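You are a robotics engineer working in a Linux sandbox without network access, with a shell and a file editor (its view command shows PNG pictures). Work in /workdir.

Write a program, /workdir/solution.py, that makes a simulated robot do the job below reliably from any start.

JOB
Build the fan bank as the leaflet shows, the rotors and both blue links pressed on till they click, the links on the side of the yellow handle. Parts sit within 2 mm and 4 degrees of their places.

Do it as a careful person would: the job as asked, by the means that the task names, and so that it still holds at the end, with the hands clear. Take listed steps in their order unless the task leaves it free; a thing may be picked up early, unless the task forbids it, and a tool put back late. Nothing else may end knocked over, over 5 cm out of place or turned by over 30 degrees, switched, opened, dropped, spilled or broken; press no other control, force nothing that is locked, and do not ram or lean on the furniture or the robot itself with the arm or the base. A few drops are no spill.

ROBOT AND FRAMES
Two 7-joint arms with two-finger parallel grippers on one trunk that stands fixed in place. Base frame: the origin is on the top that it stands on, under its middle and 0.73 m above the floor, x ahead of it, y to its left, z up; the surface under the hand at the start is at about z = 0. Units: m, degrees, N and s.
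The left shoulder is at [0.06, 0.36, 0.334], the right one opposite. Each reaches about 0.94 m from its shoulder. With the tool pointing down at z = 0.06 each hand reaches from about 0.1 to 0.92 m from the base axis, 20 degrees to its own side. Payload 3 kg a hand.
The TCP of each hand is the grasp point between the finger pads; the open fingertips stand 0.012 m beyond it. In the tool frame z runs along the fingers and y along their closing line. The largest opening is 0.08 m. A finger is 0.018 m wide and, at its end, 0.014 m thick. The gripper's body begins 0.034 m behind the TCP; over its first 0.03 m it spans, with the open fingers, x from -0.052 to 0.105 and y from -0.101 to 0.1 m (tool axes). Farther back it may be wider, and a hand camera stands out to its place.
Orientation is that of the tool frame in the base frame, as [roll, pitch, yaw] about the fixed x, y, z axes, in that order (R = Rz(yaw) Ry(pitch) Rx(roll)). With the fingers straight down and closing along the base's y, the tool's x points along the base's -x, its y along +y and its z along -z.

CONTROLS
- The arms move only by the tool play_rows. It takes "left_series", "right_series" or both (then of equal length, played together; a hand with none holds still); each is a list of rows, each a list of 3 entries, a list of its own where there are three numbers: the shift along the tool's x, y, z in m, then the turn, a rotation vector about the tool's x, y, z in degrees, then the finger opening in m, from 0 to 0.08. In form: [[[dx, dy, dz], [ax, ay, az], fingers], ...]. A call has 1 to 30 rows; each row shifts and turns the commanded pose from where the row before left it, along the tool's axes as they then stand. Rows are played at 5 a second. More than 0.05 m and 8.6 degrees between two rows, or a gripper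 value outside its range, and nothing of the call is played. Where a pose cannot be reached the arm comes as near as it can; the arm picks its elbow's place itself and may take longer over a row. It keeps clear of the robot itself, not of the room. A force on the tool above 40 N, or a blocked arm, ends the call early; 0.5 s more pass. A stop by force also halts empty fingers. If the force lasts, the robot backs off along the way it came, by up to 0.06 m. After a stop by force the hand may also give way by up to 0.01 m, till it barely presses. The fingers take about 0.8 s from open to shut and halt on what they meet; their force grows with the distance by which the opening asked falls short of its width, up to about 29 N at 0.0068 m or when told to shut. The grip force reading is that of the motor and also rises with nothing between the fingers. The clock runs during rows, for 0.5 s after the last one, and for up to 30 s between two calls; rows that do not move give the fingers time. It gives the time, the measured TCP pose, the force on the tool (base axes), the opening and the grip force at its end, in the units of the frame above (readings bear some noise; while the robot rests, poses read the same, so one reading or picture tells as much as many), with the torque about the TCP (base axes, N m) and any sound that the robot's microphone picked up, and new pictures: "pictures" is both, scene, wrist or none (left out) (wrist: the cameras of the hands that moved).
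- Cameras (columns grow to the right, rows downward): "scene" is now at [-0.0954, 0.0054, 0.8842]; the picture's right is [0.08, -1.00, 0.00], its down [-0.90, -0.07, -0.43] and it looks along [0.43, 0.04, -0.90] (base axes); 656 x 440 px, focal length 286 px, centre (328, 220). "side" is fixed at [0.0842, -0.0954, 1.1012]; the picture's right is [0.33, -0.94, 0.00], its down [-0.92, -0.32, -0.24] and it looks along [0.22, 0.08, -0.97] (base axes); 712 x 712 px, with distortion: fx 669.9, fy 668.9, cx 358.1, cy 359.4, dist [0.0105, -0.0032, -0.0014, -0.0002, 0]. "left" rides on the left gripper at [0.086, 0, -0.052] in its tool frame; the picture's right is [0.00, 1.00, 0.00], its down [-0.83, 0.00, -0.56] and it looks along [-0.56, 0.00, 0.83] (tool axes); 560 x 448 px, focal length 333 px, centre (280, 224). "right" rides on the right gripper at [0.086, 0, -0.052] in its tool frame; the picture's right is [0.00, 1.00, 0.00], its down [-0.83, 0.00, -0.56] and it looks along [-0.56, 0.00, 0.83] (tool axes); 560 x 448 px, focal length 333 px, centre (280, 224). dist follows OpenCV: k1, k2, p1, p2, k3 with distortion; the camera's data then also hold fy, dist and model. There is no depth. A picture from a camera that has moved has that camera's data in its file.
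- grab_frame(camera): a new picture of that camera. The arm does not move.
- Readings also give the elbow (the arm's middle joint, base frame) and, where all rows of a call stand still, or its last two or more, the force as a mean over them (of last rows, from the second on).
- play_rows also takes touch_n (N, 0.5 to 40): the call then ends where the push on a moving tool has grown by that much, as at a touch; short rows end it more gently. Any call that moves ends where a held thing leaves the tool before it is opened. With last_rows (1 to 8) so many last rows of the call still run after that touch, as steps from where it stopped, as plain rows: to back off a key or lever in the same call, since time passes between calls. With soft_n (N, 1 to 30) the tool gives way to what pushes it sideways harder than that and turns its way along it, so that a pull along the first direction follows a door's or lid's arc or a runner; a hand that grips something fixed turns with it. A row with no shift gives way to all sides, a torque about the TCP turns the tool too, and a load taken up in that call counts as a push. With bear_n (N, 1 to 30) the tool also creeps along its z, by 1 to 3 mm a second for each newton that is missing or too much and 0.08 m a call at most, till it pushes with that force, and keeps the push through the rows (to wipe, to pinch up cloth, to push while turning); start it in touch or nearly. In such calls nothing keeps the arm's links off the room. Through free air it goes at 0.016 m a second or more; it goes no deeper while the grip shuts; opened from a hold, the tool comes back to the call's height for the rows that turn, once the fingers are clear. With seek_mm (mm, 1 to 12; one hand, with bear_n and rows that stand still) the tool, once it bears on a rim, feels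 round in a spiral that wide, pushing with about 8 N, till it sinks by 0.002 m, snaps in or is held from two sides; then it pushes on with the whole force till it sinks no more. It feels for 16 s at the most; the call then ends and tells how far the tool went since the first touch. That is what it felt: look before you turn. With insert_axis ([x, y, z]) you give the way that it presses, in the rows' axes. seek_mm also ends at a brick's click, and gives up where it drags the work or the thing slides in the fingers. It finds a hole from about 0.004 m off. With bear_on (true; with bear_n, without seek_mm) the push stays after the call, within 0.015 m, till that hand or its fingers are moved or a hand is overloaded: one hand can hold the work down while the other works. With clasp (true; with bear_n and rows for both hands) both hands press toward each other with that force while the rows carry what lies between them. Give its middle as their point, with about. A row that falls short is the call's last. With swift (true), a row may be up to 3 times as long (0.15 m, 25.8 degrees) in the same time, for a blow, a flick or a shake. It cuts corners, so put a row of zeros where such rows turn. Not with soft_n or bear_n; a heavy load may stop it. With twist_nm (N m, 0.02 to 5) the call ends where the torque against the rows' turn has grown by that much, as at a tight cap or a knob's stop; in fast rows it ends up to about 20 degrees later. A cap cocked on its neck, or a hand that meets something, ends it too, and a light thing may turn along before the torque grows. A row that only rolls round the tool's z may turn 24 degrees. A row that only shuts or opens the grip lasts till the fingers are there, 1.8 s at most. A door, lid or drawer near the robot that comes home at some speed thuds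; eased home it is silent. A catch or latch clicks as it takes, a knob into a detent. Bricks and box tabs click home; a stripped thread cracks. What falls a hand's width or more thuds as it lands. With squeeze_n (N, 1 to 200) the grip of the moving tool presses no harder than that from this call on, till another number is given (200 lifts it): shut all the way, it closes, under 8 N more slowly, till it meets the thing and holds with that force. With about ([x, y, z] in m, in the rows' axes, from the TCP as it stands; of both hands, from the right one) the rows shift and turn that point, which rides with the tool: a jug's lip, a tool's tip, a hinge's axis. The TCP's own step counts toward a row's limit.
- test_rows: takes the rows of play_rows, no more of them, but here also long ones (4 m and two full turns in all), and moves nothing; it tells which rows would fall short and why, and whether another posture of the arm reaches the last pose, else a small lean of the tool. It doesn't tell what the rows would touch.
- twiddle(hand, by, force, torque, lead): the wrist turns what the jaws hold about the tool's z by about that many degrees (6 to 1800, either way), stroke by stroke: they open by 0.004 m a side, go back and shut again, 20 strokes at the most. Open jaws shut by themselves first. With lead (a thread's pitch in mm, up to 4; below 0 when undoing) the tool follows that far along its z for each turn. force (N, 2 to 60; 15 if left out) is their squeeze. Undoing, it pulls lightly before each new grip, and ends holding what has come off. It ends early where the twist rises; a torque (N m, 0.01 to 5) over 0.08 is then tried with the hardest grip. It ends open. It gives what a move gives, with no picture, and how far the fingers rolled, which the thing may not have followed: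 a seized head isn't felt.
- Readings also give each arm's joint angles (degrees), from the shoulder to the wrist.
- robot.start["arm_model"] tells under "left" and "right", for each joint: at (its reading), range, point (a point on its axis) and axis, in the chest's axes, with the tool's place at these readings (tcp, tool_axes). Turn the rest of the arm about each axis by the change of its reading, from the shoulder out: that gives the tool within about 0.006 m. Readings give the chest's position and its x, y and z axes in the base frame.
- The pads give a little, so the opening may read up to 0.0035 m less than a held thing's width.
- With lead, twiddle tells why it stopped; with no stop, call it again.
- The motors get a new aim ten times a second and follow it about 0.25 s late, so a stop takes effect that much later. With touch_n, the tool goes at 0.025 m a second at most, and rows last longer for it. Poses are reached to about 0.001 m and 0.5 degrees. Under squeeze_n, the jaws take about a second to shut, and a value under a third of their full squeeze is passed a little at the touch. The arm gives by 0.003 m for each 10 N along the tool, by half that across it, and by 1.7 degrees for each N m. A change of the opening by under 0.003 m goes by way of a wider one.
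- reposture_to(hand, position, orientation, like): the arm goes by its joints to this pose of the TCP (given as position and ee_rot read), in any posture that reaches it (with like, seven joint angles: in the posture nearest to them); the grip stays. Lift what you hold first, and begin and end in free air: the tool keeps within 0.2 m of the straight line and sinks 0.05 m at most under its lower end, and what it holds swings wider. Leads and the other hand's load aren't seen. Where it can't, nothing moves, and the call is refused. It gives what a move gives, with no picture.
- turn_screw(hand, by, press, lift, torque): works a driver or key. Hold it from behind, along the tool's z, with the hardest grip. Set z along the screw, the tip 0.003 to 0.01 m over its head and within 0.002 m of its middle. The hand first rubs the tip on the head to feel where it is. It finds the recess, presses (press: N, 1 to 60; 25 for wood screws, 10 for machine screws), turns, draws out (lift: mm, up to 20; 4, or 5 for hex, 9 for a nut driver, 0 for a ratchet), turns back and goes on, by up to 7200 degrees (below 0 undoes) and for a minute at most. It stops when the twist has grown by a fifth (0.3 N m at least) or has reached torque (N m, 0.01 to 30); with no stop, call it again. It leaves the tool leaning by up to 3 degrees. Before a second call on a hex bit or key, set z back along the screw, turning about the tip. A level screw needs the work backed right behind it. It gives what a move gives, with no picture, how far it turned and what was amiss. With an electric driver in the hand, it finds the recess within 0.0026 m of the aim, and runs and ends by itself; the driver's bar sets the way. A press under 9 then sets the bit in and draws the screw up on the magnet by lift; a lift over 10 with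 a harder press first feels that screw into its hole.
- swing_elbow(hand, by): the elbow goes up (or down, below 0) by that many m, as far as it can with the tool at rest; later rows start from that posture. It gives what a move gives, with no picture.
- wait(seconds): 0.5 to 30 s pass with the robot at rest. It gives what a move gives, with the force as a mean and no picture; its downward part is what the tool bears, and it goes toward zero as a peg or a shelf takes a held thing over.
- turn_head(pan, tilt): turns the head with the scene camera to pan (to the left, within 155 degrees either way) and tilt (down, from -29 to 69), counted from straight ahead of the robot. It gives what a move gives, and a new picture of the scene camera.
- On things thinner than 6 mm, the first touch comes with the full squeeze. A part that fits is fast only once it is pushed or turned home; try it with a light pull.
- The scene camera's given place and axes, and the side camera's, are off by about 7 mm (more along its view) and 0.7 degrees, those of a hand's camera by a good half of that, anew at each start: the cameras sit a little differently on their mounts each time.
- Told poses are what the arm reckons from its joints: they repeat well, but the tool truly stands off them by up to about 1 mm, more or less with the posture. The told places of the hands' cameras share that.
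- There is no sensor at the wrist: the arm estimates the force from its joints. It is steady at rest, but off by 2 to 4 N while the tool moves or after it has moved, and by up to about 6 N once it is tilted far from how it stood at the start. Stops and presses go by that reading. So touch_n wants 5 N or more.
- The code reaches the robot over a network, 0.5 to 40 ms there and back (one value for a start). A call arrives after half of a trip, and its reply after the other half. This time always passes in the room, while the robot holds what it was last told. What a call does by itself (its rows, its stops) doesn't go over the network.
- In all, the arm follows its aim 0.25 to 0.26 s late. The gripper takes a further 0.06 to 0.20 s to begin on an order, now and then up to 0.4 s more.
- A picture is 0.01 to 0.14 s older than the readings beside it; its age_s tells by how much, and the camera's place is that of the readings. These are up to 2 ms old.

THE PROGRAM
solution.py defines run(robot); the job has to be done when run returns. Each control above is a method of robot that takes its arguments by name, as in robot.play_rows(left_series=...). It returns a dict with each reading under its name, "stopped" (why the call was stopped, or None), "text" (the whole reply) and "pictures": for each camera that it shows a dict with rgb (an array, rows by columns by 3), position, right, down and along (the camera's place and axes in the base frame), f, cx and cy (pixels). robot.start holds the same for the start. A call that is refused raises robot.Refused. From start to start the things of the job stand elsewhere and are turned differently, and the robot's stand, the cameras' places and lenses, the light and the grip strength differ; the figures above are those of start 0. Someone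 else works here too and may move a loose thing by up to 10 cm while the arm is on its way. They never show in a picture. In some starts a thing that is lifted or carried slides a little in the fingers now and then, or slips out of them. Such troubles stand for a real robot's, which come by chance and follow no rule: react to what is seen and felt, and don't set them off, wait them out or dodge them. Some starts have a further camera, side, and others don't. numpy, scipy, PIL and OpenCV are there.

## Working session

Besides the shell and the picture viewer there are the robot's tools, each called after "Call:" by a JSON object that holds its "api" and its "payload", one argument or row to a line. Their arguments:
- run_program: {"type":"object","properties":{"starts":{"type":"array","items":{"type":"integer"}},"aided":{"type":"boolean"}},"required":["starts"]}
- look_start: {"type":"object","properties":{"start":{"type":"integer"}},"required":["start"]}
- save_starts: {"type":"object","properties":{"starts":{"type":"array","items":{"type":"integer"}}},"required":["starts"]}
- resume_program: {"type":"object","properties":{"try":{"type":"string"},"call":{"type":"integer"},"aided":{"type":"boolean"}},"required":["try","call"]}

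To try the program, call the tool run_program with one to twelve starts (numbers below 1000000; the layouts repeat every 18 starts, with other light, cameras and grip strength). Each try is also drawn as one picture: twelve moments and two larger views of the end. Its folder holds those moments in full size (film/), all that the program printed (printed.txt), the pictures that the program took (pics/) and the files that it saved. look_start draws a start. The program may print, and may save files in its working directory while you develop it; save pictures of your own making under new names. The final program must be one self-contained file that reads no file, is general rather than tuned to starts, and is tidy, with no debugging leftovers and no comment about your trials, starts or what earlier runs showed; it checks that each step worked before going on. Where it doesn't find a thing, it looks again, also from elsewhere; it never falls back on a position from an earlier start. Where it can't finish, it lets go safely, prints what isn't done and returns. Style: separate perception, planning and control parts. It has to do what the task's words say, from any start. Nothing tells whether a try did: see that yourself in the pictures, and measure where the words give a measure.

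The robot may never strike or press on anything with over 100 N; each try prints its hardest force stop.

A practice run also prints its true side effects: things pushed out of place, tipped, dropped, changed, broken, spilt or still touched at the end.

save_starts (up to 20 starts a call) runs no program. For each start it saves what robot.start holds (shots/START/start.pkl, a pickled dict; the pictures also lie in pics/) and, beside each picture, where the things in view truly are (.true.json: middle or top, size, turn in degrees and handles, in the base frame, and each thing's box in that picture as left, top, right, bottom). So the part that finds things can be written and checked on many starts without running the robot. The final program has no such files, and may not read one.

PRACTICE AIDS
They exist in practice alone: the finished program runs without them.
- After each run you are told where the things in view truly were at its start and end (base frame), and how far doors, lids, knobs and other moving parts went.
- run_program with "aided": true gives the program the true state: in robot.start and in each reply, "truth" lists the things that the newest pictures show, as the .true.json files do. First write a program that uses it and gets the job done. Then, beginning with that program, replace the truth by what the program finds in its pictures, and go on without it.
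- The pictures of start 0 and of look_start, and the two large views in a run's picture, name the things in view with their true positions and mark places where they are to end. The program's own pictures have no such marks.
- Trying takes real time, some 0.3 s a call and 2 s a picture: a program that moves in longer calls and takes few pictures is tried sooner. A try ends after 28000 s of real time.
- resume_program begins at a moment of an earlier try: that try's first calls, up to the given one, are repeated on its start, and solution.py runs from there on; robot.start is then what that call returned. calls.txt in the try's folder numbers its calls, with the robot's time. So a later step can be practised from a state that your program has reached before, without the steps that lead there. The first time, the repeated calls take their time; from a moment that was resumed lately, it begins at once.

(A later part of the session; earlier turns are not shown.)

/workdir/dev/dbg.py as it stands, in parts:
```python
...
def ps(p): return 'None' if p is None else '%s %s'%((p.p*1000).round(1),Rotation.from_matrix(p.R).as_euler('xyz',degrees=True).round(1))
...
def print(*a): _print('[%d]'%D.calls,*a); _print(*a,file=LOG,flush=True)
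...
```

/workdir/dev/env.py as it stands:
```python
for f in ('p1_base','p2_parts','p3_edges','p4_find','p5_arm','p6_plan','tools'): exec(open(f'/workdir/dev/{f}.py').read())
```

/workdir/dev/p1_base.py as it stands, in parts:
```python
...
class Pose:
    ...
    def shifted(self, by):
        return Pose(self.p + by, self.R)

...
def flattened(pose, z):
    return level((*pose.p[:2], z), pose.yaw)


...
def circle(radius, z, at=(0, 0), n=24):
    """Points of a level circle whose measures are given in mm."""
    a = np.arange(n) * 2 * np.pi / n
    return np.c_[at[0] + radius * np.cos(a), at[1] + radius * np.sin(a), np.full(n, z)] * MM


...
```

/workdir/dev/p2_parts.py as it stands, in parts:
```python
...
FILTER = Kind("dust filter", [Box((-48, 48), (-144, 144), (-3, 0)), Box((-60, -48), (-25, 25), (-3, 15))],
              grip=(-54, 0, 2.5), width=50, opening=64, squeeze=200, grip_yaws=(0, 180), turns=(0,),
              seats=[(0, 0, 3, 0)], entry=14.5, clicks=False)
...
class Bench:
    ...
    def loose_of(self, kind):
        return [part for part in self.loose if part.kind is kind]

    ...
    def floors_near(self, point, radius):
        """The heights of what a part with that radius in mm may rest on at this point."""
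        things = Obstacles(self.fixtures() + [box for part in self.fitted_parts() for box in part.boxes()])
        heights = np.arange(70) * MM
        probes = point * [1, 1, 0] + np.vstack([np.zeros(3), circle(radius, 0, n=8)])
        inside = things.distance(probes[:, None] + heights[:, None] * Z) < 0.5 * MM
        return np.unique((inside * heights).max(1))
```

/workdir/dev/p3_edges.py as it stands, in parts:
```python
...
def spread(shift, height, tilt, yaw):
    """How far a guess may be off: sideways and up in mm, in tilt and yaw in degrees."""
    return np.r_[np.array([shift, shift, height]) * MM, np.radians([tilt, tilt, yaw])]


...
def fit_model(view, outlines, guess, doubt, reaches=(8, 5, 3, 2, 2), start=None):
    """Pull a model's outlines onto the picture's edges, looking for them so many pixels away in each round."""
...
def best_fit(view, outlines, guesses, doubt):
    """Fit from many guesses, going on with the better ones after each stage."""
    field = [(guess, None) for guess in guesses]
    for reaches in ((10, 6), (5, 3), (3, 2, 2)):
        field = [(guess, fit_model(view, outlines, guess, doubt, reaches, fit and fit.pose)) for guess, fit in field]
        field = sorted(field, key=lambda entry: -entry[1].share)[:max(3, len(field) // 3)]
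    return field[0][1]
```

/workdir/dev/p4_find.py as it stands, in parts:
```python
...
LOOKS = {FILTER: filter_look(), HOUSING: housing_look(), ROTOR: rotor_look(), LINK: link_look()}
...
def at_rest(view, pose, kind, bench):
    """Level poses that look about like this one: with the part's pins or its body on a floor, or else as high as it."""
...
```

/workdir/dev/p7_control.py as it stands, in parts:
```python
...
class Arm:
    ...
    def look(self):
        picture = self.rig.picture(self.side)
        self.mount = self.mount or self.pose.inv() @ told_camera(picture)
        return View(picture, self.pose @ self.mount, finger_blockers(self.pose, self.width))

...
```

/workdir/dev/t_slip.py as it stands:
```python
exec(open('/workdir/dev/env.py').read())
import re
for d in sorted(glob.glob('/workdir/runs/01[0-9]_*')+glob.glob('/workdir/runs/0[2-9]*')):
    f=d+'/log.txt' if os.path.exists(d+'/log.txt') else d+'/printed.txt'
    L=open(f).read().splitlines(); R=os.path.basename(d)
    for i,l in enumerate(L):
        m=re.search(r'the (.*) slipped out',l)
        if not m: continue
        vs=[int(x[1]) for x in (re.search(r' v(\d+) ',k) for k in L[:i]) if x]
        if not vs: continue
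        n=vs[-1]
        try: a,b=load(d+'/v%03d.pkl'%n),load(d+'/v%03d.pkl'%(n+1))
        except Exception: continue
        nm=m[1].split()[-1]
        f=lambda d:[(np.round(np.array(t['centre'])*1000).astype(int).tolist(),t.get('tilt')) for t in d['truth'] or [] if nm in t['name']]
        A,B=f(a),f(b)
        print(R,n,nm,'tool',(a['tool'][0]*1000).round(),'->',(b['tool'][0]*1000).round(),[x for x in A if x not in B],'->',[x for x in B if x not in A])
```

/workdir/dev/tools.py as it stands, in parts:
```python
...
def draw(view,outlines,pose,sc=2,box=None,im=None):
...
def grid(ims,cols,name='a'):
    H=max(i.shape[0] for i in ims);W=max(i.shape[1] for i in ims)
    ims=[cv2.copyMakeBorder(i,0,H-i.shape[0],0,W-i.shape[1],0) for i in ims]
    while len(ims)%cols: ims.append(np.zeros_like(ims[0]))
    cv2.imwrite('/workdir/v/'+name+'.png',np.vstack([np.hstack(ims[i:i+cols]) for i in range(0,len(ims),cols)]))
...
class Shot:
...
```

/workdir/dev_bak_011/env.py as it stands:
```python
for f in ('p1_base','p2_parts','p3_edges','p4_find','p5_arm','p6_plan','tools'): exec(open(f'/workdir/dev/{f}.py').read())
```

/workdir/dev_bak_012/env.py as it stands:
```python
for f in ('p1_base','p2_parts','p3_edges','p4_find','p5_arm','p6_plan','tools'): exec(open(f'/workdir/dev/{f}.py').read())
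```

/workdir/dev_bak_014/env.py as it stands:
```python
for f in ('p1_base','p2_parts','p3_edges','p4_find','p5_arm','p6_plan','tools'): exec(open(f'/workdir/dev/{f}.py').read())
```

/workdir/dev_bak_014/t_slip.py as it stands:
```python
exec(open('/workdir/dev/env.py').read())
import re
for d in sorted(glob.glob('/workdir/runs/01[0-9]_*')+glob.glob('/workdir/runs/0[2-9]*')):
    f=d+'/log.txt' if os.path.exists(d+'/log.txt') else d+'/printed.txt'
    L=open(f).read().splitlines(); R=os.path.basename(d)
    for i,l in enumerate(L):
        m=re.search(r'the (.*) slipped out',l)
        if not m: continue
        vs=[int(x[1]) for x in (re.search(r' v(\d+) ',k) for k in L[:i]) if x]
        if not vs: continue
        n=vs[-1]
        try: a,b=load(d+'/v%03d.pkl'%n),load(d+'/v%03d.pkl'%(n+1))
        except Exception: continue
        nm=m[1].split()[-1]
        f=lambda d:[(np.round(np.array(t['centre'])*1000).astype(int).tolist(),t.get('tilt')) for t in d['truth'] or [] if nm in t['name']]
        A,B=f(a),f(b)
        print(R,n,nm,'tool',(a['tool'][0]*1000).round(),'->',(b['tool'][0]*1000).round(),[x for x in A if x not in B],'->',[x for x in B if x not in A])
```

Call:
{"api": "run_program", "payload": {
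  "starts": [119,6,1,2,109,113],
  "aided": true
}}

```text
start 119: the program ran to its end; ended at 565 s after 489 calls; force stops 0; side effects: none; picture: runs/016_start119/film.png
truly, at the start (base frame, m): dust filter middle [0.446, -0.015, 0.032], turned -90.0 degrees; fan housing middle [0.229, 0.234, 0.027], turned -45.0 degrees; fan housing middle [0.313, 0.382, 0.027], turned -50.0 degrees; fan housing middle [0.465, 0.35, 0.027], turned 33.0 degrees; pink rotor middle [0.28, -0.24, 0.024], turned -90.0 degrees; pink rotor middle [0.28, -0.36, 0.024], turned -90.0 degrees; pink rotor middle [0.405, -0.35, 0.024], turned -90.0 degrees; blue link middle [0.192, -0.049, 0.01], turned -30.0 degrees; blue link middle [0.426, -0.27, 0.019], turned -149.0 degrees; fan leaflet middle [0.63, -0.015, 0.133], turned -90.0 degrees; teal work board middle [0.36, -0.015, 0.012], turned -90.0 degrees; fan carrier middle [0.296, -0.015, 0.024], turned -90.0 degrees
truly, at the end (base frame, m): dust filter middle [0.295, -0.015, 0.028], turned -90.0 degrees; fan housing middle [0.3, -0.109, 0.035], turned -180.0 degrees; fan housing middle [0.3, 0.079, 0.035], turned -90.0 degrees; fan housing middle [0.301, -0.015, 0.035], turned 0.0 degrees; pink rotor middle [0.3, -0.109, 0.036], turned -60.0 degrees; pink rotor middle [0.301, -0.014, 0.036], turned -30.0 degrees; pink rotor middle [0.301, 0.079, 0.036], turned -90.0 degrees; blue link middle [0.259, -0.062, 0.05], turned -91.0 degrees; blue link middle [0.259, 0.032, 0.05], turned 90.0 degrees
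[95] the dust filter stopped 12 mm over its seat
[486] The fan bank is built.

start 6: the program ran to its end; ended at 706 s after 609 calls; force stops 0; side effects: none; picture: runs/016_start6/film.png
truly, at the start (base frame, m): dust filter middle [0.446, -0.115, 0.032], turned -90.0 degrees; fan housing middle [0.187, 0.109, 0.022], turned 8.0 degrees; fan housing middle [0.197, 0.241, 0.024], turned -100.0 degrees; fan housing middle [0.335, 0.127, 0.027], turned 89.0 degrees; pink rotor middle [0.28, -0.34, 0.024], turned -90.0 degrees; pink rotor middle [0.28, -0.46, 0.024], turned -90.0 degrees; pink rotor middle [0.405, -0.45, 0.024], turned -90.0 degrees; blue link middle [0.214, -0.168, 0.019], turned 74.0 degrees; blue link middle [0.345, -0.538, 0.005], turned 0.0 degrees; fan leaflet middle [0.626, -0.104, 0.133], turned -89.0 degrees; teal work board middle [0.36, -0.115, 0.012], turned -90.0 degrees; fan carrier middle [0.296, -0.115, 0.024], turned -90.0 degrees
truly, at the end (base frame, m): dust filter middle [0.295, -0.115, 0.028], turned -90.0 degrees; fan housing middle [0.301, -0.209, 0.035], turned 0.0 degrees; fan housing middle [0.3, -0.021, 0.035], turned 180.0 degrees; fan housing middle [0.3, -0.115, 0.035], turned 90.0 degrees; pink rotor middle [0.301, -0.209, 0.036], turned -64.0 degrees; pink rotor middle [0.3, -0.115, 0.036], turned -30.0 degrees; pink rotor middle [0.3, -0.021, 0.036], turned -30.0 degrees; blue link middle [0.259, -0.162, 0.05], turned 90.0 degrees; blue link middle [0.259, -0.068, 0.05], turned 90.0 degrees
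[512] the link is not where it was seen
[607] The fan bank is built.

start 1: the program ran to its end; ended at 632 s after 554 calls; force stops 0; side effects: none; picture: runs/016_start1/film.png
truly, at the start (base frame, m): dust filter middle [0.396, -0.165, 0.032], turned -90.0 degrees; fan housing middle [0.177, 0.103, 0.027], turned 101.0 degrees; fan housing middle [0.168, 0.246, 0.027], turned -33.0 degrees; fan housing middle [0.412, 0.19, 0.027], turned 59.0 degrees; pink rotor middle [0.23, -0.39, 0.024], turned -90.0 degrees; pink rotor middle [0.23, -0.51, 0.024], turned -90.0 degrees; pink rotor middle [0.355, -0.5, 0.024], turned -90.0 degrees; blue link middle [0.143, -0.19, 0.01], turned 138.0 degrees; blue link middle [0.448, -0.376, 0.019], turned 77.0 degrees; fan leaflet middle [0.58, -0.165, 0.133], turned -90.0 degrees; teal work board middle [0.31, -0.165, 0.012], turned -90.0 degrees; fan carrier middle [0.246, -0.165, 0.024], turned -90.0 degrees
truly, at the end (base frame, m): dust filter middle [0.244, -0.166, 0.028], turned -90.0 degrees; fan housing middle [0.251, -0.259, 0.035], turned 90.0 degrees; fan housing middle [0.25, -0.071, 0.035], turned 0.0 degrees; fan housing middle [0.25, -0.165, 0.035], turned 0.0 degrees; pink rotor middle [0.251, -0.259, 0.036], turned -120.0 degrees; pink rotor middle [0.25, -0.165, 0.036], turned -30.0 degrees; pink rotor middle [0.25, -0.071, 0.036], turned -34.0 degrees; blue link middle [0.209, -0.212, 0.05], turned 90.0 degrees; blue link middle [0.209, -0.118, 0.05], turned 91.0 degrees
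[150] the housing slipped out of the fingers
[251] the rotor slipped out of the fingers
[551] The fan bank is built.

start 2: the program ran to its end; ended at 599 s after 527 calls; force stops 0; side effects: none; picture: runs/016_start2/film.png
truly, at the start (base frame, m): dust filter middle [0.396, -0.065, 0.032], turned -90.0 degrees; fan housing middle [0.162, 0.172, 0.027], turned 130.0 degrees; fan housing middle [0.28, 0.366, 0.023], turned 43.0 degrees; fan housing middle [0.387, 0.178, 0.027], turned 95.0 degrees; pink rotor middle [0.23, -0.29, 0.024], turned -90.0 degrees; pink rotor middle [0.23, -0.41, 0.024], turned -90.0 degrees; pink rotor middle [0.355, -0.4, 0.024], turned -90.0 degrees; blue link middle [0.207, -0.502, 0.01], turned 93.0 degrees; blue link middle [0.364, -0.242, 0.019], turned 50.0 degrees; fan leaflet middle [0.58, -0.065, 0.133], turned -90.0 degrees; teal work board middle [0.31, -0.065, 0.012], turned -90.0 degrees; fan carrier middle [0.246, -0.065, 0.024], turned -90.0 degrees
truly, at the end (base frame, m): dust filter middle [0.244, -0.065, 0.028], turned -90.0 degrees; fan housing middle [0.25, -0.159, 0.035], turned 180.0 degrees; fan housing middle [0.25, 0.029, 0.035], turned 90.0 degrees; fan housing middle [0.25, -0.065, 0.035], turned 90.0 degrees; pink rotor middle [0.25, -0.159, 0.036], turned -60.0 degrees; pink rotor middle [0.25, -0.065, 0.036], turned 0.0 degrees; pink rotor middle [0.25, 0.029, 0.036], turned -59.0 degrees; blue link middle [0.209, -0.018, 0.05], turned 91.0 degrees; blue link middle [0.209, -0.112, 0.05], turned 90.0 degrees
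[80] the dust filter slipped out of the fingers
[524] The fan bank is built.

start 109: the program ran to its end; ended at 618 s after 541 calls; force stops 0; side effects: none; picture: runs/016_start109/film.png
truly, at the start (base frame, m): dust filter middle [0.396, -0.165, 0.032], turned -90.0 degrees; fan housing middle [0.177, 0.103, 0.027], turned 101.0 degrees; fan housing middle [0.168, 0.246, 0.027], turned -33.0 degrees; fan housing middle [0.412, 0.19, 0.027], turned 59.0 degrees; pink rotor middle [0.23, -0.39, 0.024], turned -90.0 degrees; pink rotor middle [0.23, -0.51, 0.024], turned -90.0 degrees; pink rotor middle [0.355, -0.5, 0.024], turned -90.0 degrees; blue link middle [0.143, -0.19, 0.01], turned 138.0 degrees; blue link middle [0.448, -0.376, 0.019], turned 77.0 degrees; fan leaflet middle [0.58, -0.165, 0.133], turned -90.0 degrees; teal work board middle [0.31, -0.165, 0.012], turned -90.0 degrees
truly, at the end (base frame, m): dust filter middle [0.245, -0.164, 0.028], turned -90.0 degrees; fan housing middle [0.25, -0.258, 0.035], turned -180.0 degrees; fan housing middle [0.251, -0.071, 0.035], turned 0.0 degrees; fan housing middle [0.25, -0.165, 0.035], turned 0.0 degrees; pink rotor middle [0.25, -0.258, 0.036], turned -57.0 degrees; pink rotor middle [0.251, -0.165, 0.036], turned -33.0 degrees; pink rotor middle [0.251, -0.071, 0.036], turned -34.0 degrees; blue link middle [0.209, -0.212, 0.05], turned 89.0 degrees; blue link middle [0.209, -0.118, 0.05], turned 91.0 degrees
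[231] the rotor slipped out of the fingers
[239] the rotor is not where it was seen
[538] The fan bank is built.

start 113: the program ran to its end; ended at 678 s after 595 calls; force stops 0; side effects: none; picture: runs/016_start113/film.png
truly, at the start (base frame, m): dust filter middle [0.446, -0.115, 0.032], turned -90.0 degrees; fan housing middle [0.319, 0.104, 0.027], turned 12.0 degrees; fan housing middle [0.213, 0.259, 0.027], turned 116.0 degrees; fan housing middle [0.378, 0.228, 0.027], turned -103.0 degrees; pink rotor middle [0.28, -0.34, 0.024], turned -90.0 degrees; pink rotor middle [0.28, -0.46, 0.024], turned -90.0 degrees; pink rotor middle [0.405, -0.45, 0.024], turned -90.0 degrees; blue link middle [0.413, -0.293, 0.019], turned -144.0 degrees; blue link middle [0.505, -0.425, 0.019], turned -147.0 degrees; fan leaflet middle [0.63, -0.115, 0.133], turned -90.0 degrees; teal work board middle [0.36, -0.115, 0.012], turned -90.0 degrees; fan carrier middle [0.296, -0.115, 0.024], turned -90.0 degrees
truly, at the end (base frame, m): dust filter middle [0.295, -0.116, 0.028], turned -90.0 degrees; fan housing middle [0.3, -0.208, 0.035], turned 0.0 degrees; fan housing middle [0.3, -0.021, 0.035], turned 90.0 degrees; fan housing middle [0.3, -0.114, 0.035], turned -180.0 degrees; pink rotor middle [0.3, -0.208, 0.036], turned -60.0 degrees; pink rotor middle [0.3, -0.114, 0.036], turned -30.0 degrees; pink rotor middle [0.3, -0.021, 0.036], turned -30.0 degrees; blue link middle [0.259, -0.162, 0.05], turned 90.0 degrees; blue link middle [0.259, -0.068, 0.05], turned 90.0 degrees
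[592] The fan bank is built.
```

```bash
cd /workdir; sed -i "s#glob.glob('/workdir/runs/01\[0-9\]_\*')+glob.glob('/workdir/runs/0\[2-9\]\*')#sum((glob.glob('/workdir/runs/%s_*'%a) for a in sys.argv[1:]),[])#" dev/t_slip.py; python dev/t_slip.py 016 | cut -c1-200; sed -n 6,42p runs/016_start119/log.txt | cut -c1-190; grep -h "grasp\|REAL" runs/016_start119/log.txt
```

```text
016_start1 28 housing tool [412. 190.  94.] -> [392. 185. 212.] [] -> []
016_start1 43 rotor tool [ 230. -390.   53.] -> [ 270. -378.  209.] [([230, -390, 24], 0)] -> [([231, -388, 24], 0)]
016_start109 40 rotor tool [ 232. -390.  103.] -> [ 272. -380.  209.] [] -> []
016_start2 15 filter tool [348. -65.  59.] -> [328. -60. 212.] [([396, -65, 32], 0)] -> [([394, -65, 32], 0)]
[62 76s] PLAN dust filter [451.8 -14.6  25. ] [ 0.   0.  -0.2] left cost 0.5 lean 10 open 64 seat [ 39  20   8 131   8  36  39]
[66 82s]   v14 measure dust filter [452.1 -14.2  25.5] [ 0.1  0.2 -0.1] d[0.3 0.4 0.5] [0.1 0.1 0.1] 0.68   TRUE [446. -15.  32.] y-90.0 t0
[71 87s]     sink to 57.7 F7 left 0.0 F [-0.9 -0.3 -0.2]
[72 87s]   v15 measure dust filter [451.9 -14.   23.5] [ 0.2  2.1 -0.1] d[-0.1  0.2 -2. ] [ 0.1  1.9 -0. ] 0.62   TRUE [446. -15.  32.] y-90.0 t0
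[77 93s]     sink to 41.4 F7 left -0.3 F [-2.1 -0.9 -1.2]
[78 94s]     grasp True 49.2 41.6
[80 96s]   v16 hold d[-0.1 -0.1 -0.2] [-0.1 -0.   0.1] 0.91
[83 98s]   v17 hold d[ 0.1 -0.  -0. ] [-0.  0.  0.] 0.86
[83 98s]   v17 carrier d[-0.1 -0.2  0.2] [-0.   0.1 -0.1] 0.85
[88 103s]     sink to 55.7 F7 left -0.1 F [-0.7  0.1 -2. ]
[89 103s]   v18 hold d[ 0.1  0.  -0.1] [ 0.  0. -0.] 0.94
[89 103s]   v18 carrier d[ 0.2 -0.   0.1] [ 0.  0. -0.] 0.64
[95 110s]     sink to 32.6 F7 left 17.1 F [-1.8  0.2 -2.9]
the dust filter stopped 12 mm over its seat
[97 111s]   v19 hold d[ 0.1 -0.  -0. ] [-0.1 -0.   0.1] 0.89
[100 113s]   v20 hold d[ 0.1  0.  -0. ] [-0.  0.  0.] 0.91
[100 113s]   v20 carrier d[-0.2 -0.1  0.3] [-0.   0.1  0.1] 0.85
[105 118s]     sink to 55.7 F7 left 0.3 F [-2.8 -0.1 -3. ]
[106 118s]   v21 hold d[ 0.   0.1 -0. ] [ 0.1  0.  -0.1] 0.93
[106 118s]   v21 carrier d[-0.1  0.  -0. ] [ 0. -0. -0.] 0.56
[112 126s]     sink to 32.5 F7 left 4.8 F [-2.7 -0.7  0.8]
[112 126s]     pressed dust filter left -0.3 d[ 0.6 -0.7 -0.3] [0.1 0.  0. ]
[115 129s]   v22 carrier d[ 0.2  0.3 -0.4] [ 0.1 -0.1  0.1] 0.88
[115 129s]   v22 measure dust filter [300.9 -15.   21.6] [ 0.1  0.1 -0. ] d[ 0.7 -0.8 -0.2] [0.  0.2 0. ] 0.75   TRUE [295. -16.  28.] y-90.0 t0
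[115 129s]   SEATED dust filter 0
[115 129s] PLAN housing [228.5 234.2  39. ] [-0.  0. 45.] right cost 1.3 lean 0 open 37 seat [ 28  47  49 109 -48  48 -31]
[123 143s]   v23 measure housing [227.8 234.7  38.9] [-0.3  0.1 44.8] d[-0.7  0.4 -0.1] [-0.2 -0.1 -0.1] 0.92   TRUE [229. 234.  27.] y-45.0 t0
[128 148s]     sink to 54.8 F7 left 0.0 F [-0.4 -0.3  0.7]
[129 148s]   v24 measure housing [228.1 234.8  38.9] [-0.2  0.1 44.9] d[ 0.3  0.2 -0. ] [0. 0. 0.] 0.90   TRUE [229. 234.  27.] y-45.0 t0
[134 154s]     sink to 31.4 F7 left -0.0 F [ 0.1 -1.1  0.6]
[135 155s]     grasp True 22.9 42.1
[137 157s]   v25 hold d[-0.2 -0.  -0. ] [0.  0.1 0. ] 0.94
[141 161s]   v26 hold d[ 0.1 -0.1  2.6] [-0.2  0.   0.2] 0.97
[141 161s]   v26 carrier d[ 0.  -0.1  0. ] [-0.2  0.1 -0.1] 0.93
[144 166s]     sink to 57.1 F7 left -0.7 F [ 0.6 -0.3 -0.1]
[145 166s]   v27 hold d[ 0.  0. -0.] [-0.  0. -0.] 0.98
[145 166s]   v27 carrier d[0.4 0.  0.2] [-0.   0.  -0.2] 0.87
[78 94s]     grasp True 49.2 41.6
[135 155s]     grasp True 22.9 42.1
[174 200s]     grasp True 22.8 42.1
[214 249s]     grasp True 22.5 42.1
[257 300s]     grasp True 31.0 11.7
[291 338s]     grasp True 30.7 10.0
[330 380s]     grasp True 30.9 9.3
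[376 434s]     grasp True 25.3 8.3
[417 480s]     grasp True 25.6 8.9
[460 531s]     grasp True 25.6 8.1
[489 565s] REAL 699s cpu 45s
```

```bash
cd /workdir && grep -n -B6 -A22 "rotor slipped" runs/016_start109/log.txt | cut -c1-200; grep -h "pressed link\|pressed rotor" runs/016_*/log.txt | cut -c1-120
```

```text
76-[220 261s]     sink to 52.3 F7 left -0.2 F [-1.3  0.1 -0.2]
77-[221 261s]   v39 measure rotor [ 230.3 -390.4   33.9] [ 0.   0.1 -0. ] d[-0.2 -0.4 -0.1] [0. 0. 0.] 0.88   TRUE [ 230. -390.   24.] y-90.0 t0
78-[226 265s]     sink to 41.9 F7 left 0.3 F [-1.7  1.7 -0.7]
79-[227 268s]     grasp True 30.8 10.3
80-[229 270s]   v40 hold None 0.10
81-[230 271s]    ! reposture_to stopped (left hand): the held thing left the tool; the commanded pose is now the measured one
82:the rotor slipped out of the fingers
83-[235 276s] v41 stock L(451,-376,13/t0) R(230,-509,33/t0) R(355,-499,33/t0) R(230,-389,33/t0) L(143,-189,6/t0)
84-[235 276s] PLAN rotor [ 230.7 -389.7   34. ] [ 0. -0. -0.] left cost 2.3 lean 27 open 45 seat [ 51  78  50  44 -23  77  77]
85-[239 282s]   v42 measure rotor None None 0.04 
86-the rotor is not where it was seen
87-[242 284s] v43 stock L(451,-376,13/t0) R(355,-499,33/t0) R(229,-509,33/t0) R(299,-403,33/t0) L(143,-189,7/t0)
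88-[242 284s] PLAN rotor [ 300.  -403.9   34. ] [ 0.  0. -0.] left cost 1.2 lean -10 open 45 seat [ 43  77  57  56 -54  63 -32]
89-[247 292s]   v44 measure rotor [ 300.3 -403.8   34. ] [ 0. -0. -0.] d[ 0.3  0.  -0. ] [ 0. -0. -0.] 0.89   TRUE [ 300. -404.   24.] y-87.0 t0
90-[252 297s]     sink to 50.8 F7 left 0.8 F [ 0.1  2.5 -1. ]
91-[253 297s]   v45 measure rotor [ 300.4 -404.7   34.2] [-0.1  0.  -0. ] d[ 0.1 -0.9  0.2] [-0.1  0.1  0. ] 0.84   TRUE [ 300. -404.   24.] y-87.0 t0
92-[258 302s]     sink to 40.8 F7 left 0.7 F [-0.8  1.4  0.3]
93-[259 304s]     grasp True 30.9 10.2
94-[261 305s]   v46 hold d[ 0.2 -0.1  0.3] [-0. -0.  0.] 0.87
95-[265 309s]   v47 hold d[ 0.  0. -0.] [-0.1 -0.1  0. ] 0.88
96-[265 309s]   v47 carrier d[ 0.8 -1.2 -1. ] [-0.5  0.3 -0.3] 0.74
97-[268 313s]     sink to 78.0 F7 left 0.7 F [-0.2  0.2 -1.3]
98-[270 314s]   v48 hold d[0.  0.1 0. ] [-0.1 -0.   0. ] 0.93
99-[270 314s]   v48 carrier d[0.  0.2 0.1] [-0.1 -0.1 -0. ] 0.69
100-[275 321s]    ! play_rows heard: snap
101-[276 323s]     sink to 48.6 F7 left 5.0 F [-0.6  0.4 -0.4]
102-[276 323s]     pressed rotor left -0.1 d[-0.2  0.2 -0.1] [-0.2 -0.4 -0.3]
103-[279 325s]   v49 carrier d[0.3 0.4 1.5] [ 0.7 -0.3 -0. ] 0.84
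104-[279 325s]   v49 measure rotor [ 250.5 -259.3   46.8] [-0.1 -0.  -0.2] d[-0.  -0.   0.4] [-0.2  0.   0. ] 0.89   TRUE [ 250. -258.   36.] y-57.0 t0
[286 329s]     pressed rotor left 0.3 d[ 0.3 -0.3  0.3] [-0.   0.   0.2]
[328 377s]     pressed rotor left 0.2 d[0.2 0.4 0.2] [ 0.1 -0.1 -0.1]
[365 417s]     pressed rotor left -0.0 d[ 0.6  0.6 -0. ] [ 0.3 -0.4  0.2]
[410 464s]     pressed link left 0.6 d[-0.   0.4  0.6] [-0.3 -0.3 -0.1]
[545 619s]     pressed link left -0.1 d[-0.1  0.2 -0.1] [ 0.2 -0.1 -0.2]
[276 323s]     pressed rotor left -0.1 d[-0.2  0.2 -0.1] [-0.2 -0.4 -0.3]
[314 367s]     pressed rotor left 0.4 d[ 0.4 -0.3  0.4] [ 0.1  0.1 -0.3]
[351 406s]     pressed rotor left 1.1 d[0.3 0.1 1.1] [-0.   0.1  0. ]
[395 452s]     pressed link left -0.1 d[-0.2 -0.  -0.1] [-0.1 -0.2 -0. ]
[531 605s]     pressed link left -0.4 d[ 0.4  0.4 -0.4] [-0.3  0.   0.1]
[250 283s]     pressed rotor left 0.4 d[-0.2  0.1  0.4] [-0.   0.1 -0.2]
[292 330s]     pressed rotor left 0.0 d[-0.1  0.7  0. ] [ 0.2 -0.3  0. ]
[327 368s]     pressed rotor left 0.2 d[-1.   0.   0.2] [-0.   0.   0.3]
[456 516s]     pressed link left 0.4 d[-0.2 -0.4  0.4] [-0.3  0.1 -0.1]
[586 666s]     pressed link left 0.4 d[-0.6  0.   0.4] [ 0.2  0.2 -0.5]
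[275 319s]     pressed rotor left 0.6 d[ 0.3 -0.3  0.6] [-0.1  0.   0.1]
[310 359s]     pressed rotor left 0.5 d[-0.   0.4  0.5] [-0.   0.2  0.1]
[350 403s]     pressed rotor left 0.1 d[-0.   0.   0.1] [ 0.  -0.   0.3]
[392 451s]     pressed link left 0.1 d[-0.2  0.2  0.1] [-0.1  0.2  0.1]
[479 551s]     pressed link left -0.1 d[-0.1  0.2 -0.1] [ 0.1  0.4 -0.3]
[298 342s]     pressed rotor left 0.0 d[-0.4  0.5  0. ] [-0.2 -0.2  0.3]
[338 386s]     pressed rotor left 0.3 d[ 0.6 -0.2  0.3] [-0.1 -0.1  0.1]
[377 429s]     pressed rotor left 5.1 d[-0.5  0.2  5.1] [-0. -0.  0.]
[466 526s]     pressed link left 0.8 d[-0.2 -0.3  0.8] [ 0.1 -0.1 -0. ]
[516 583s]     pressed link left -0.3 d[-0.4  0.1 -0.3] [ 0.2 -0.2  0.1]
[244 291s]     pressed rotor left 0.7 d[0.1 0.6 0.7] [0.1 0.1 0.2]
[286 339s]     pressed rotor left -0.4 d[ 0.7  0.8 -0.4] [ 0.  -0.1 -0. ]
[323 377s]     pressed rotor left -0.2 d[ 0.3  0.8 -0.2] [-0.2  0.   0.1]
[453 526s]     pressed link left -0.2 d[-0.2 -0.  -0.2] [ 0.2 -0.1 -0.1]
[601 696s]     pressed link left 0.1 d[-0.4  0.   0.1] [-0.1  0.1 -0. ]
```

```bash
cd /workdir && grep -n -B14 -A6 "pressed rotor left 5.1" runs/016_start2/log.txt | cut -c1-200; cat > dev/t_x.py <<'EOF'
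exec(open('/workdir/dev/env.py').read())
ims=[]
for R,n in (('016_start119',15),('013_start15',15)):
    s=Shot(R,n); p=s.bench.loose_of(FILTER)[0]
    pose=flattened(p.pose,0.026)
    f=fit_model(s.view,LOOKS[FILTER].outlines,pose,spread(5,0.05,0.05,5),(5,3,2,2)); print(ps(f.pose),f.share)
    ims.append(draw(s.view,LOOKS[FILTER].outlines,f.pose,2))
grid(ims,2)
EOF
python dev/t_x.py
```

```text
127-[341 389s] PLAN rotor [ 354.6 -399.8   34. ] [0. 0. 0.] left cost 0.9 lean -9 open 45 seat [ 58  66  19  55 -16  52 -17]
128-[345 395s]   v60 measure rotor [ 355.3 -400.3   34. ] [-0. -0.  0.] d[ 0.7 -0.4  0. ] [-0. -0. -0.] 0.88   TRUE [ 355. -400.   24.] y-90.0 t0
129-[350 400s]     sink to 50.9 F7 left -0.1 F [ 1.  -1.3 -1.4]
130-[351 400s]   v61 measure rotor [ 355.1 -400.4   34.1] [-0.1 -0.   0. ] d[-0.2 -0.1  0. ] [-0. -0. -0.] 0.84   TRUE [ 355. -400.   24.] y-90.0 t0
131-[356 405s]     sink to 40.6 F7 left -0.1 F [ 1.  -1.8 -2.5]
132-[357 407s]     grasp True 31.0 12.2
133-[359 408s]   v62 hold d[-0.3 -0.1 -1.1] [ 0.3 -0.  -0. ] 0.86
134-[364 415s]   v63 hold d[-0.1 -0.   0.1] [ 0.   0.2 -0. ] 0.93
135-[364 415s]   v63 carrier d[ 0.1  0.2 -0.7] [0.2 0.2 0.1] 0.83
136-[369 420s]     sink to 76.4 F7 left -0.8 F [-0.5 -1.9 -1.3]
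137-[371 421s]   v64 hold d[-0. -0.  0.] [ 0.1  0.1 -0. ] 0.93
138-[371 421s]   v64 carrier d[-0.1 -0.1  0.2] [-0.  -0.1 -0. ] 0.79
139-[376 428s]    ! play_rows heard: snap
140-[377 429s]     sink to 47.0 F7 left 10.2 F [-0.9 -0.7 -0.4]
141:[377 429s]     pressed rotor left 5.1 d[-0.5  0.2  5.1] [-0. -0.  0.]
142-[380 431s]   v65 carrier d[-0.3  0.7  0.2] [-0.1 -0.1  0.1] 0.81
143-[380 431s]   v65 measure rotor [249.9  28.3  45.5] [-0.  -0.   0.2] d[ 0.4 -0.7 -0.2] [-0.1 -0.   0. ] 0.82   TRUE [250.  29.  36.] y-60.0 t0
144-[380 431s]   SEATED rotor 2
145-[385 437s] v66 stock L(207,-502,7/t0) L(361,-240,18/t90)
146-[385 437s] PLAN link [ 361.9 -240.2   18.5] [90.  -0.  50.2] left cost 3.6 lean -32 open 37 stand [  72   70  -29   45   35  102 -169]
147-[394 450s]   v67 measure link [ 361.6 -239.6   18.3] [90.   0.  50.1] d[-0.3  0.6 -0.2] [-0.   0.  -0.1] 0.89   TRUE [ 364. -242.   19.] y50.0 t90
[451.8 -14.1  26. ] [ 0.   0.  -0.1] 0.5941168471886187
[451.5 -15.3  26. ] [ 0.   0.  -0.2] 0.5852841485464668
```

View /workdir/v/a.png

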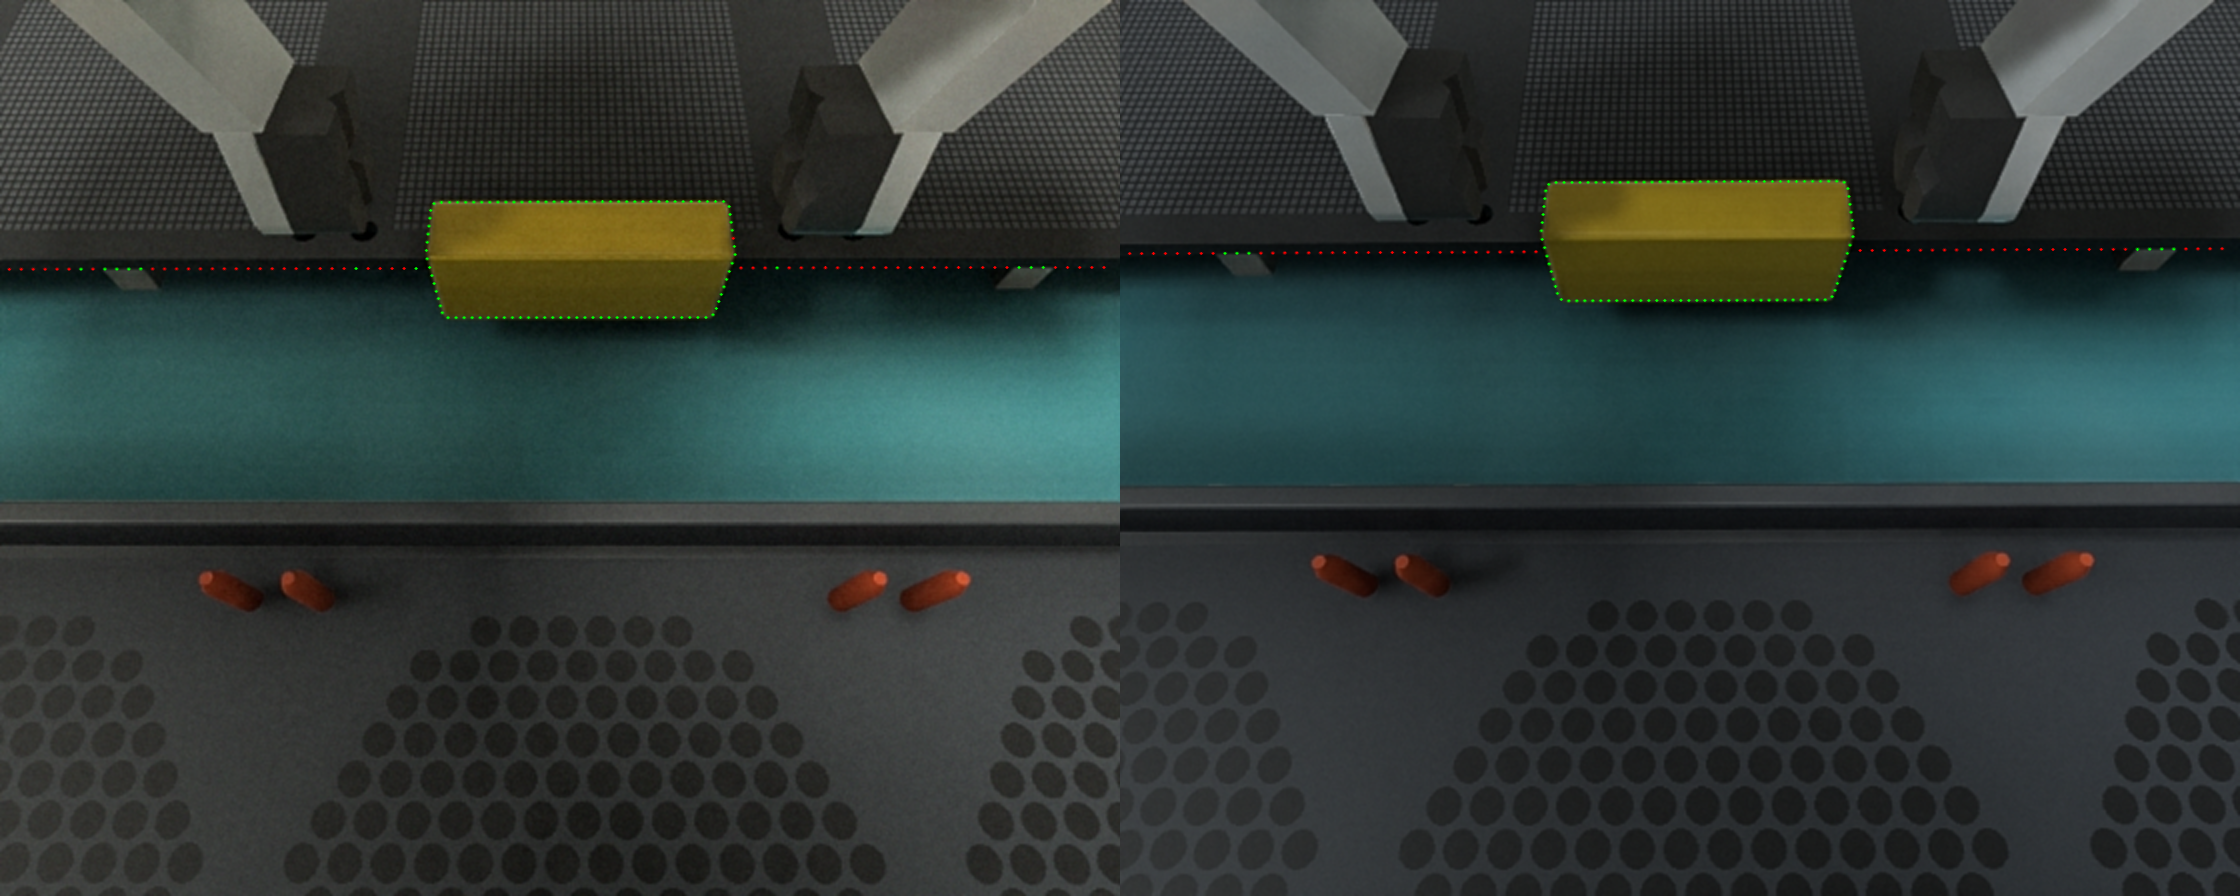

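```bash
cd /workdir && cat > dev/t_x.py <<'EOF'
exec(open('/workdir/dev/env.py').read())
for R,n in (('016_start119',15),('013_start15',15),('014_start118',15),('014_start118',62),('014_start118',76),('014_start119',58)):
    s=Shot(R,n); p=min(s.bench.loose,key=lambda p:np.linalg.norm(p.pose.p-s.tool.p)); kind=p.kind; look=LOOKS[kind]; view=s.view
    free=best_fit(view,look.outlines,[p.pose]+[p.pose.shifted(x) for x in circle(4,0,n=6)],look.doubt)
    print(R,n,'was',ps(p.pose),'free',ps(free.pose),'%.2f'%free.share, s.bench.floors_near(free.pose.p,kind.radius))
    doubt = np.minimum(look.doubt, spread(5, 0.15, 0.15, 15))
    for pose in at_rest(view, free.pose, kind, s.bench):
        f=fit_model(view, look.outlines, pose, doubt, (5, 3, 2, 2)); print('    ',ps(pose),'->',ps(f.pose),'%.2f'%f.share)
    f=fit_model(view, look.outlines, p.pose, doubt, (8, 5, 3, 2, 2)); print('   keep ',ps(f.pose),'%.2f'%f.share)
EOF
python dev/t_x.py
```

```text
016_start119 15 was [452.1 -14.2  25.5] [ 0.1  0.2 -0.1] free [451.9 -14.   23.5] [ 0.2  2.1 -0.1] 0.62 [0.   0.01 0.03]
     [451.9 -14.   23.5] [ 0.   0.  -0.1] -> [453.2 -14.   23.8] [-0.   0.3 -0.1] 0.42
     [460.3 -14.2  17. ] [ 0.   0.  -0.1] -> [460.7 -14.4  17. ] [ 0.  -0.   0.2] 0.25
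   keep  [452.  -14.   25.5] [ 0.1  0.2 -0. ] 0.61
013_start15 15 was [451.8 -15.3  25.5] [-0.1  0.1 -0.1] free [451.8 -15.5  24.4] [-0.1  1.3 -0.3] 0.61 [0.   0.01 0.03]
     [451.8 -15.5  24.4] [-0.   0.  -0.3] -> [452.3 -15.4  24.7] [-0.   0.4 -0.2] 0.55
     [461.7 -15.7  17. ] [-0.   0.  -0.3] -> [460.8 -16.4  17. ] [-0.   0.  -1.1] 0.21
   keep  [451.8 -15.4  25.5] [-0.1  0.2 -0.2] 0.60
014_start118 15 was [401.9 -64.8  25.6] [0.1 0.  0. ] free [402.  -64.7  24.5] [0.2 1.4 0.1] 0.75 [0.   0.01 0.03]
     [402.  -64.7  24.5] [-0.   0.   0.1] -> [402.5 -64.9  24.8] [-0.   0.4 -0.1] 0.69
     [411.7 -64.9  17. ] [-0.   0.   0.1] -> [410.6 -64.7  17. ] [0.  0.  0.7] 0.26
   keep  [402.1 -64.8  25.6] [0.1 0.1 0. ] 0.72
014_start118 62 was [ 287.2 -375.5   18.5] [  90.    -0.  -157.5] free [ 287.4 -375.7   18.2] [  84.9    0.1 -157.7] 0.92 [0.01]
     [ 287.4 -375.8   18.5] [  90.     0.  -157.7] -> [ 287.5 -376.    18.6] [  90.     0.  -157.5] 0.79
   keep  [ 287.5 -376.    18.6] [  90.     0.  -157.5] 0.79
014_start118 76 was [ 478.1 -368.     6.9] [ -0.    0.  121.9] free [ 478.7 -367.7    5.7] [  1.8  -0.2 121.9] 0.94 [0.]
     [ 483.8 -364.5    0. ] [  0.    0.  121.9] -> [ 483.2 -363.9    0. ] [  0.   -0.  121.2] 0.45
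     [ 477.5 -368.4    7. ] [  0.    0.  121.9] -> [ 477.9 -368.3    6.7] [  0.    0.  121.7] 0.82
   keep  [ 478.  -368.2    6.6] [ -0.    0.  121.7] 0.83
014_start119 58 was [191.5 -48.3   7.1] [  0.   0. 150.] free [191.4 -48.7   7.1] [  3.6  -0.3 150.3] 0.91 [0.]
     [191.5 -48.6   7. ] [  0.    0.  150.3] -> [191.7 -48.3   7.1] [  0.1  -0.  149.9] 0.77
     [194.3 -43.6   0. ] [  0.    0.  150.3] -> [193.4 -43.3   0. ] [  0.    0.  149.9] 0.44
   keep  [191.7 -48.4   7.1] [  0.1  -0.  149.9] 0.78
```

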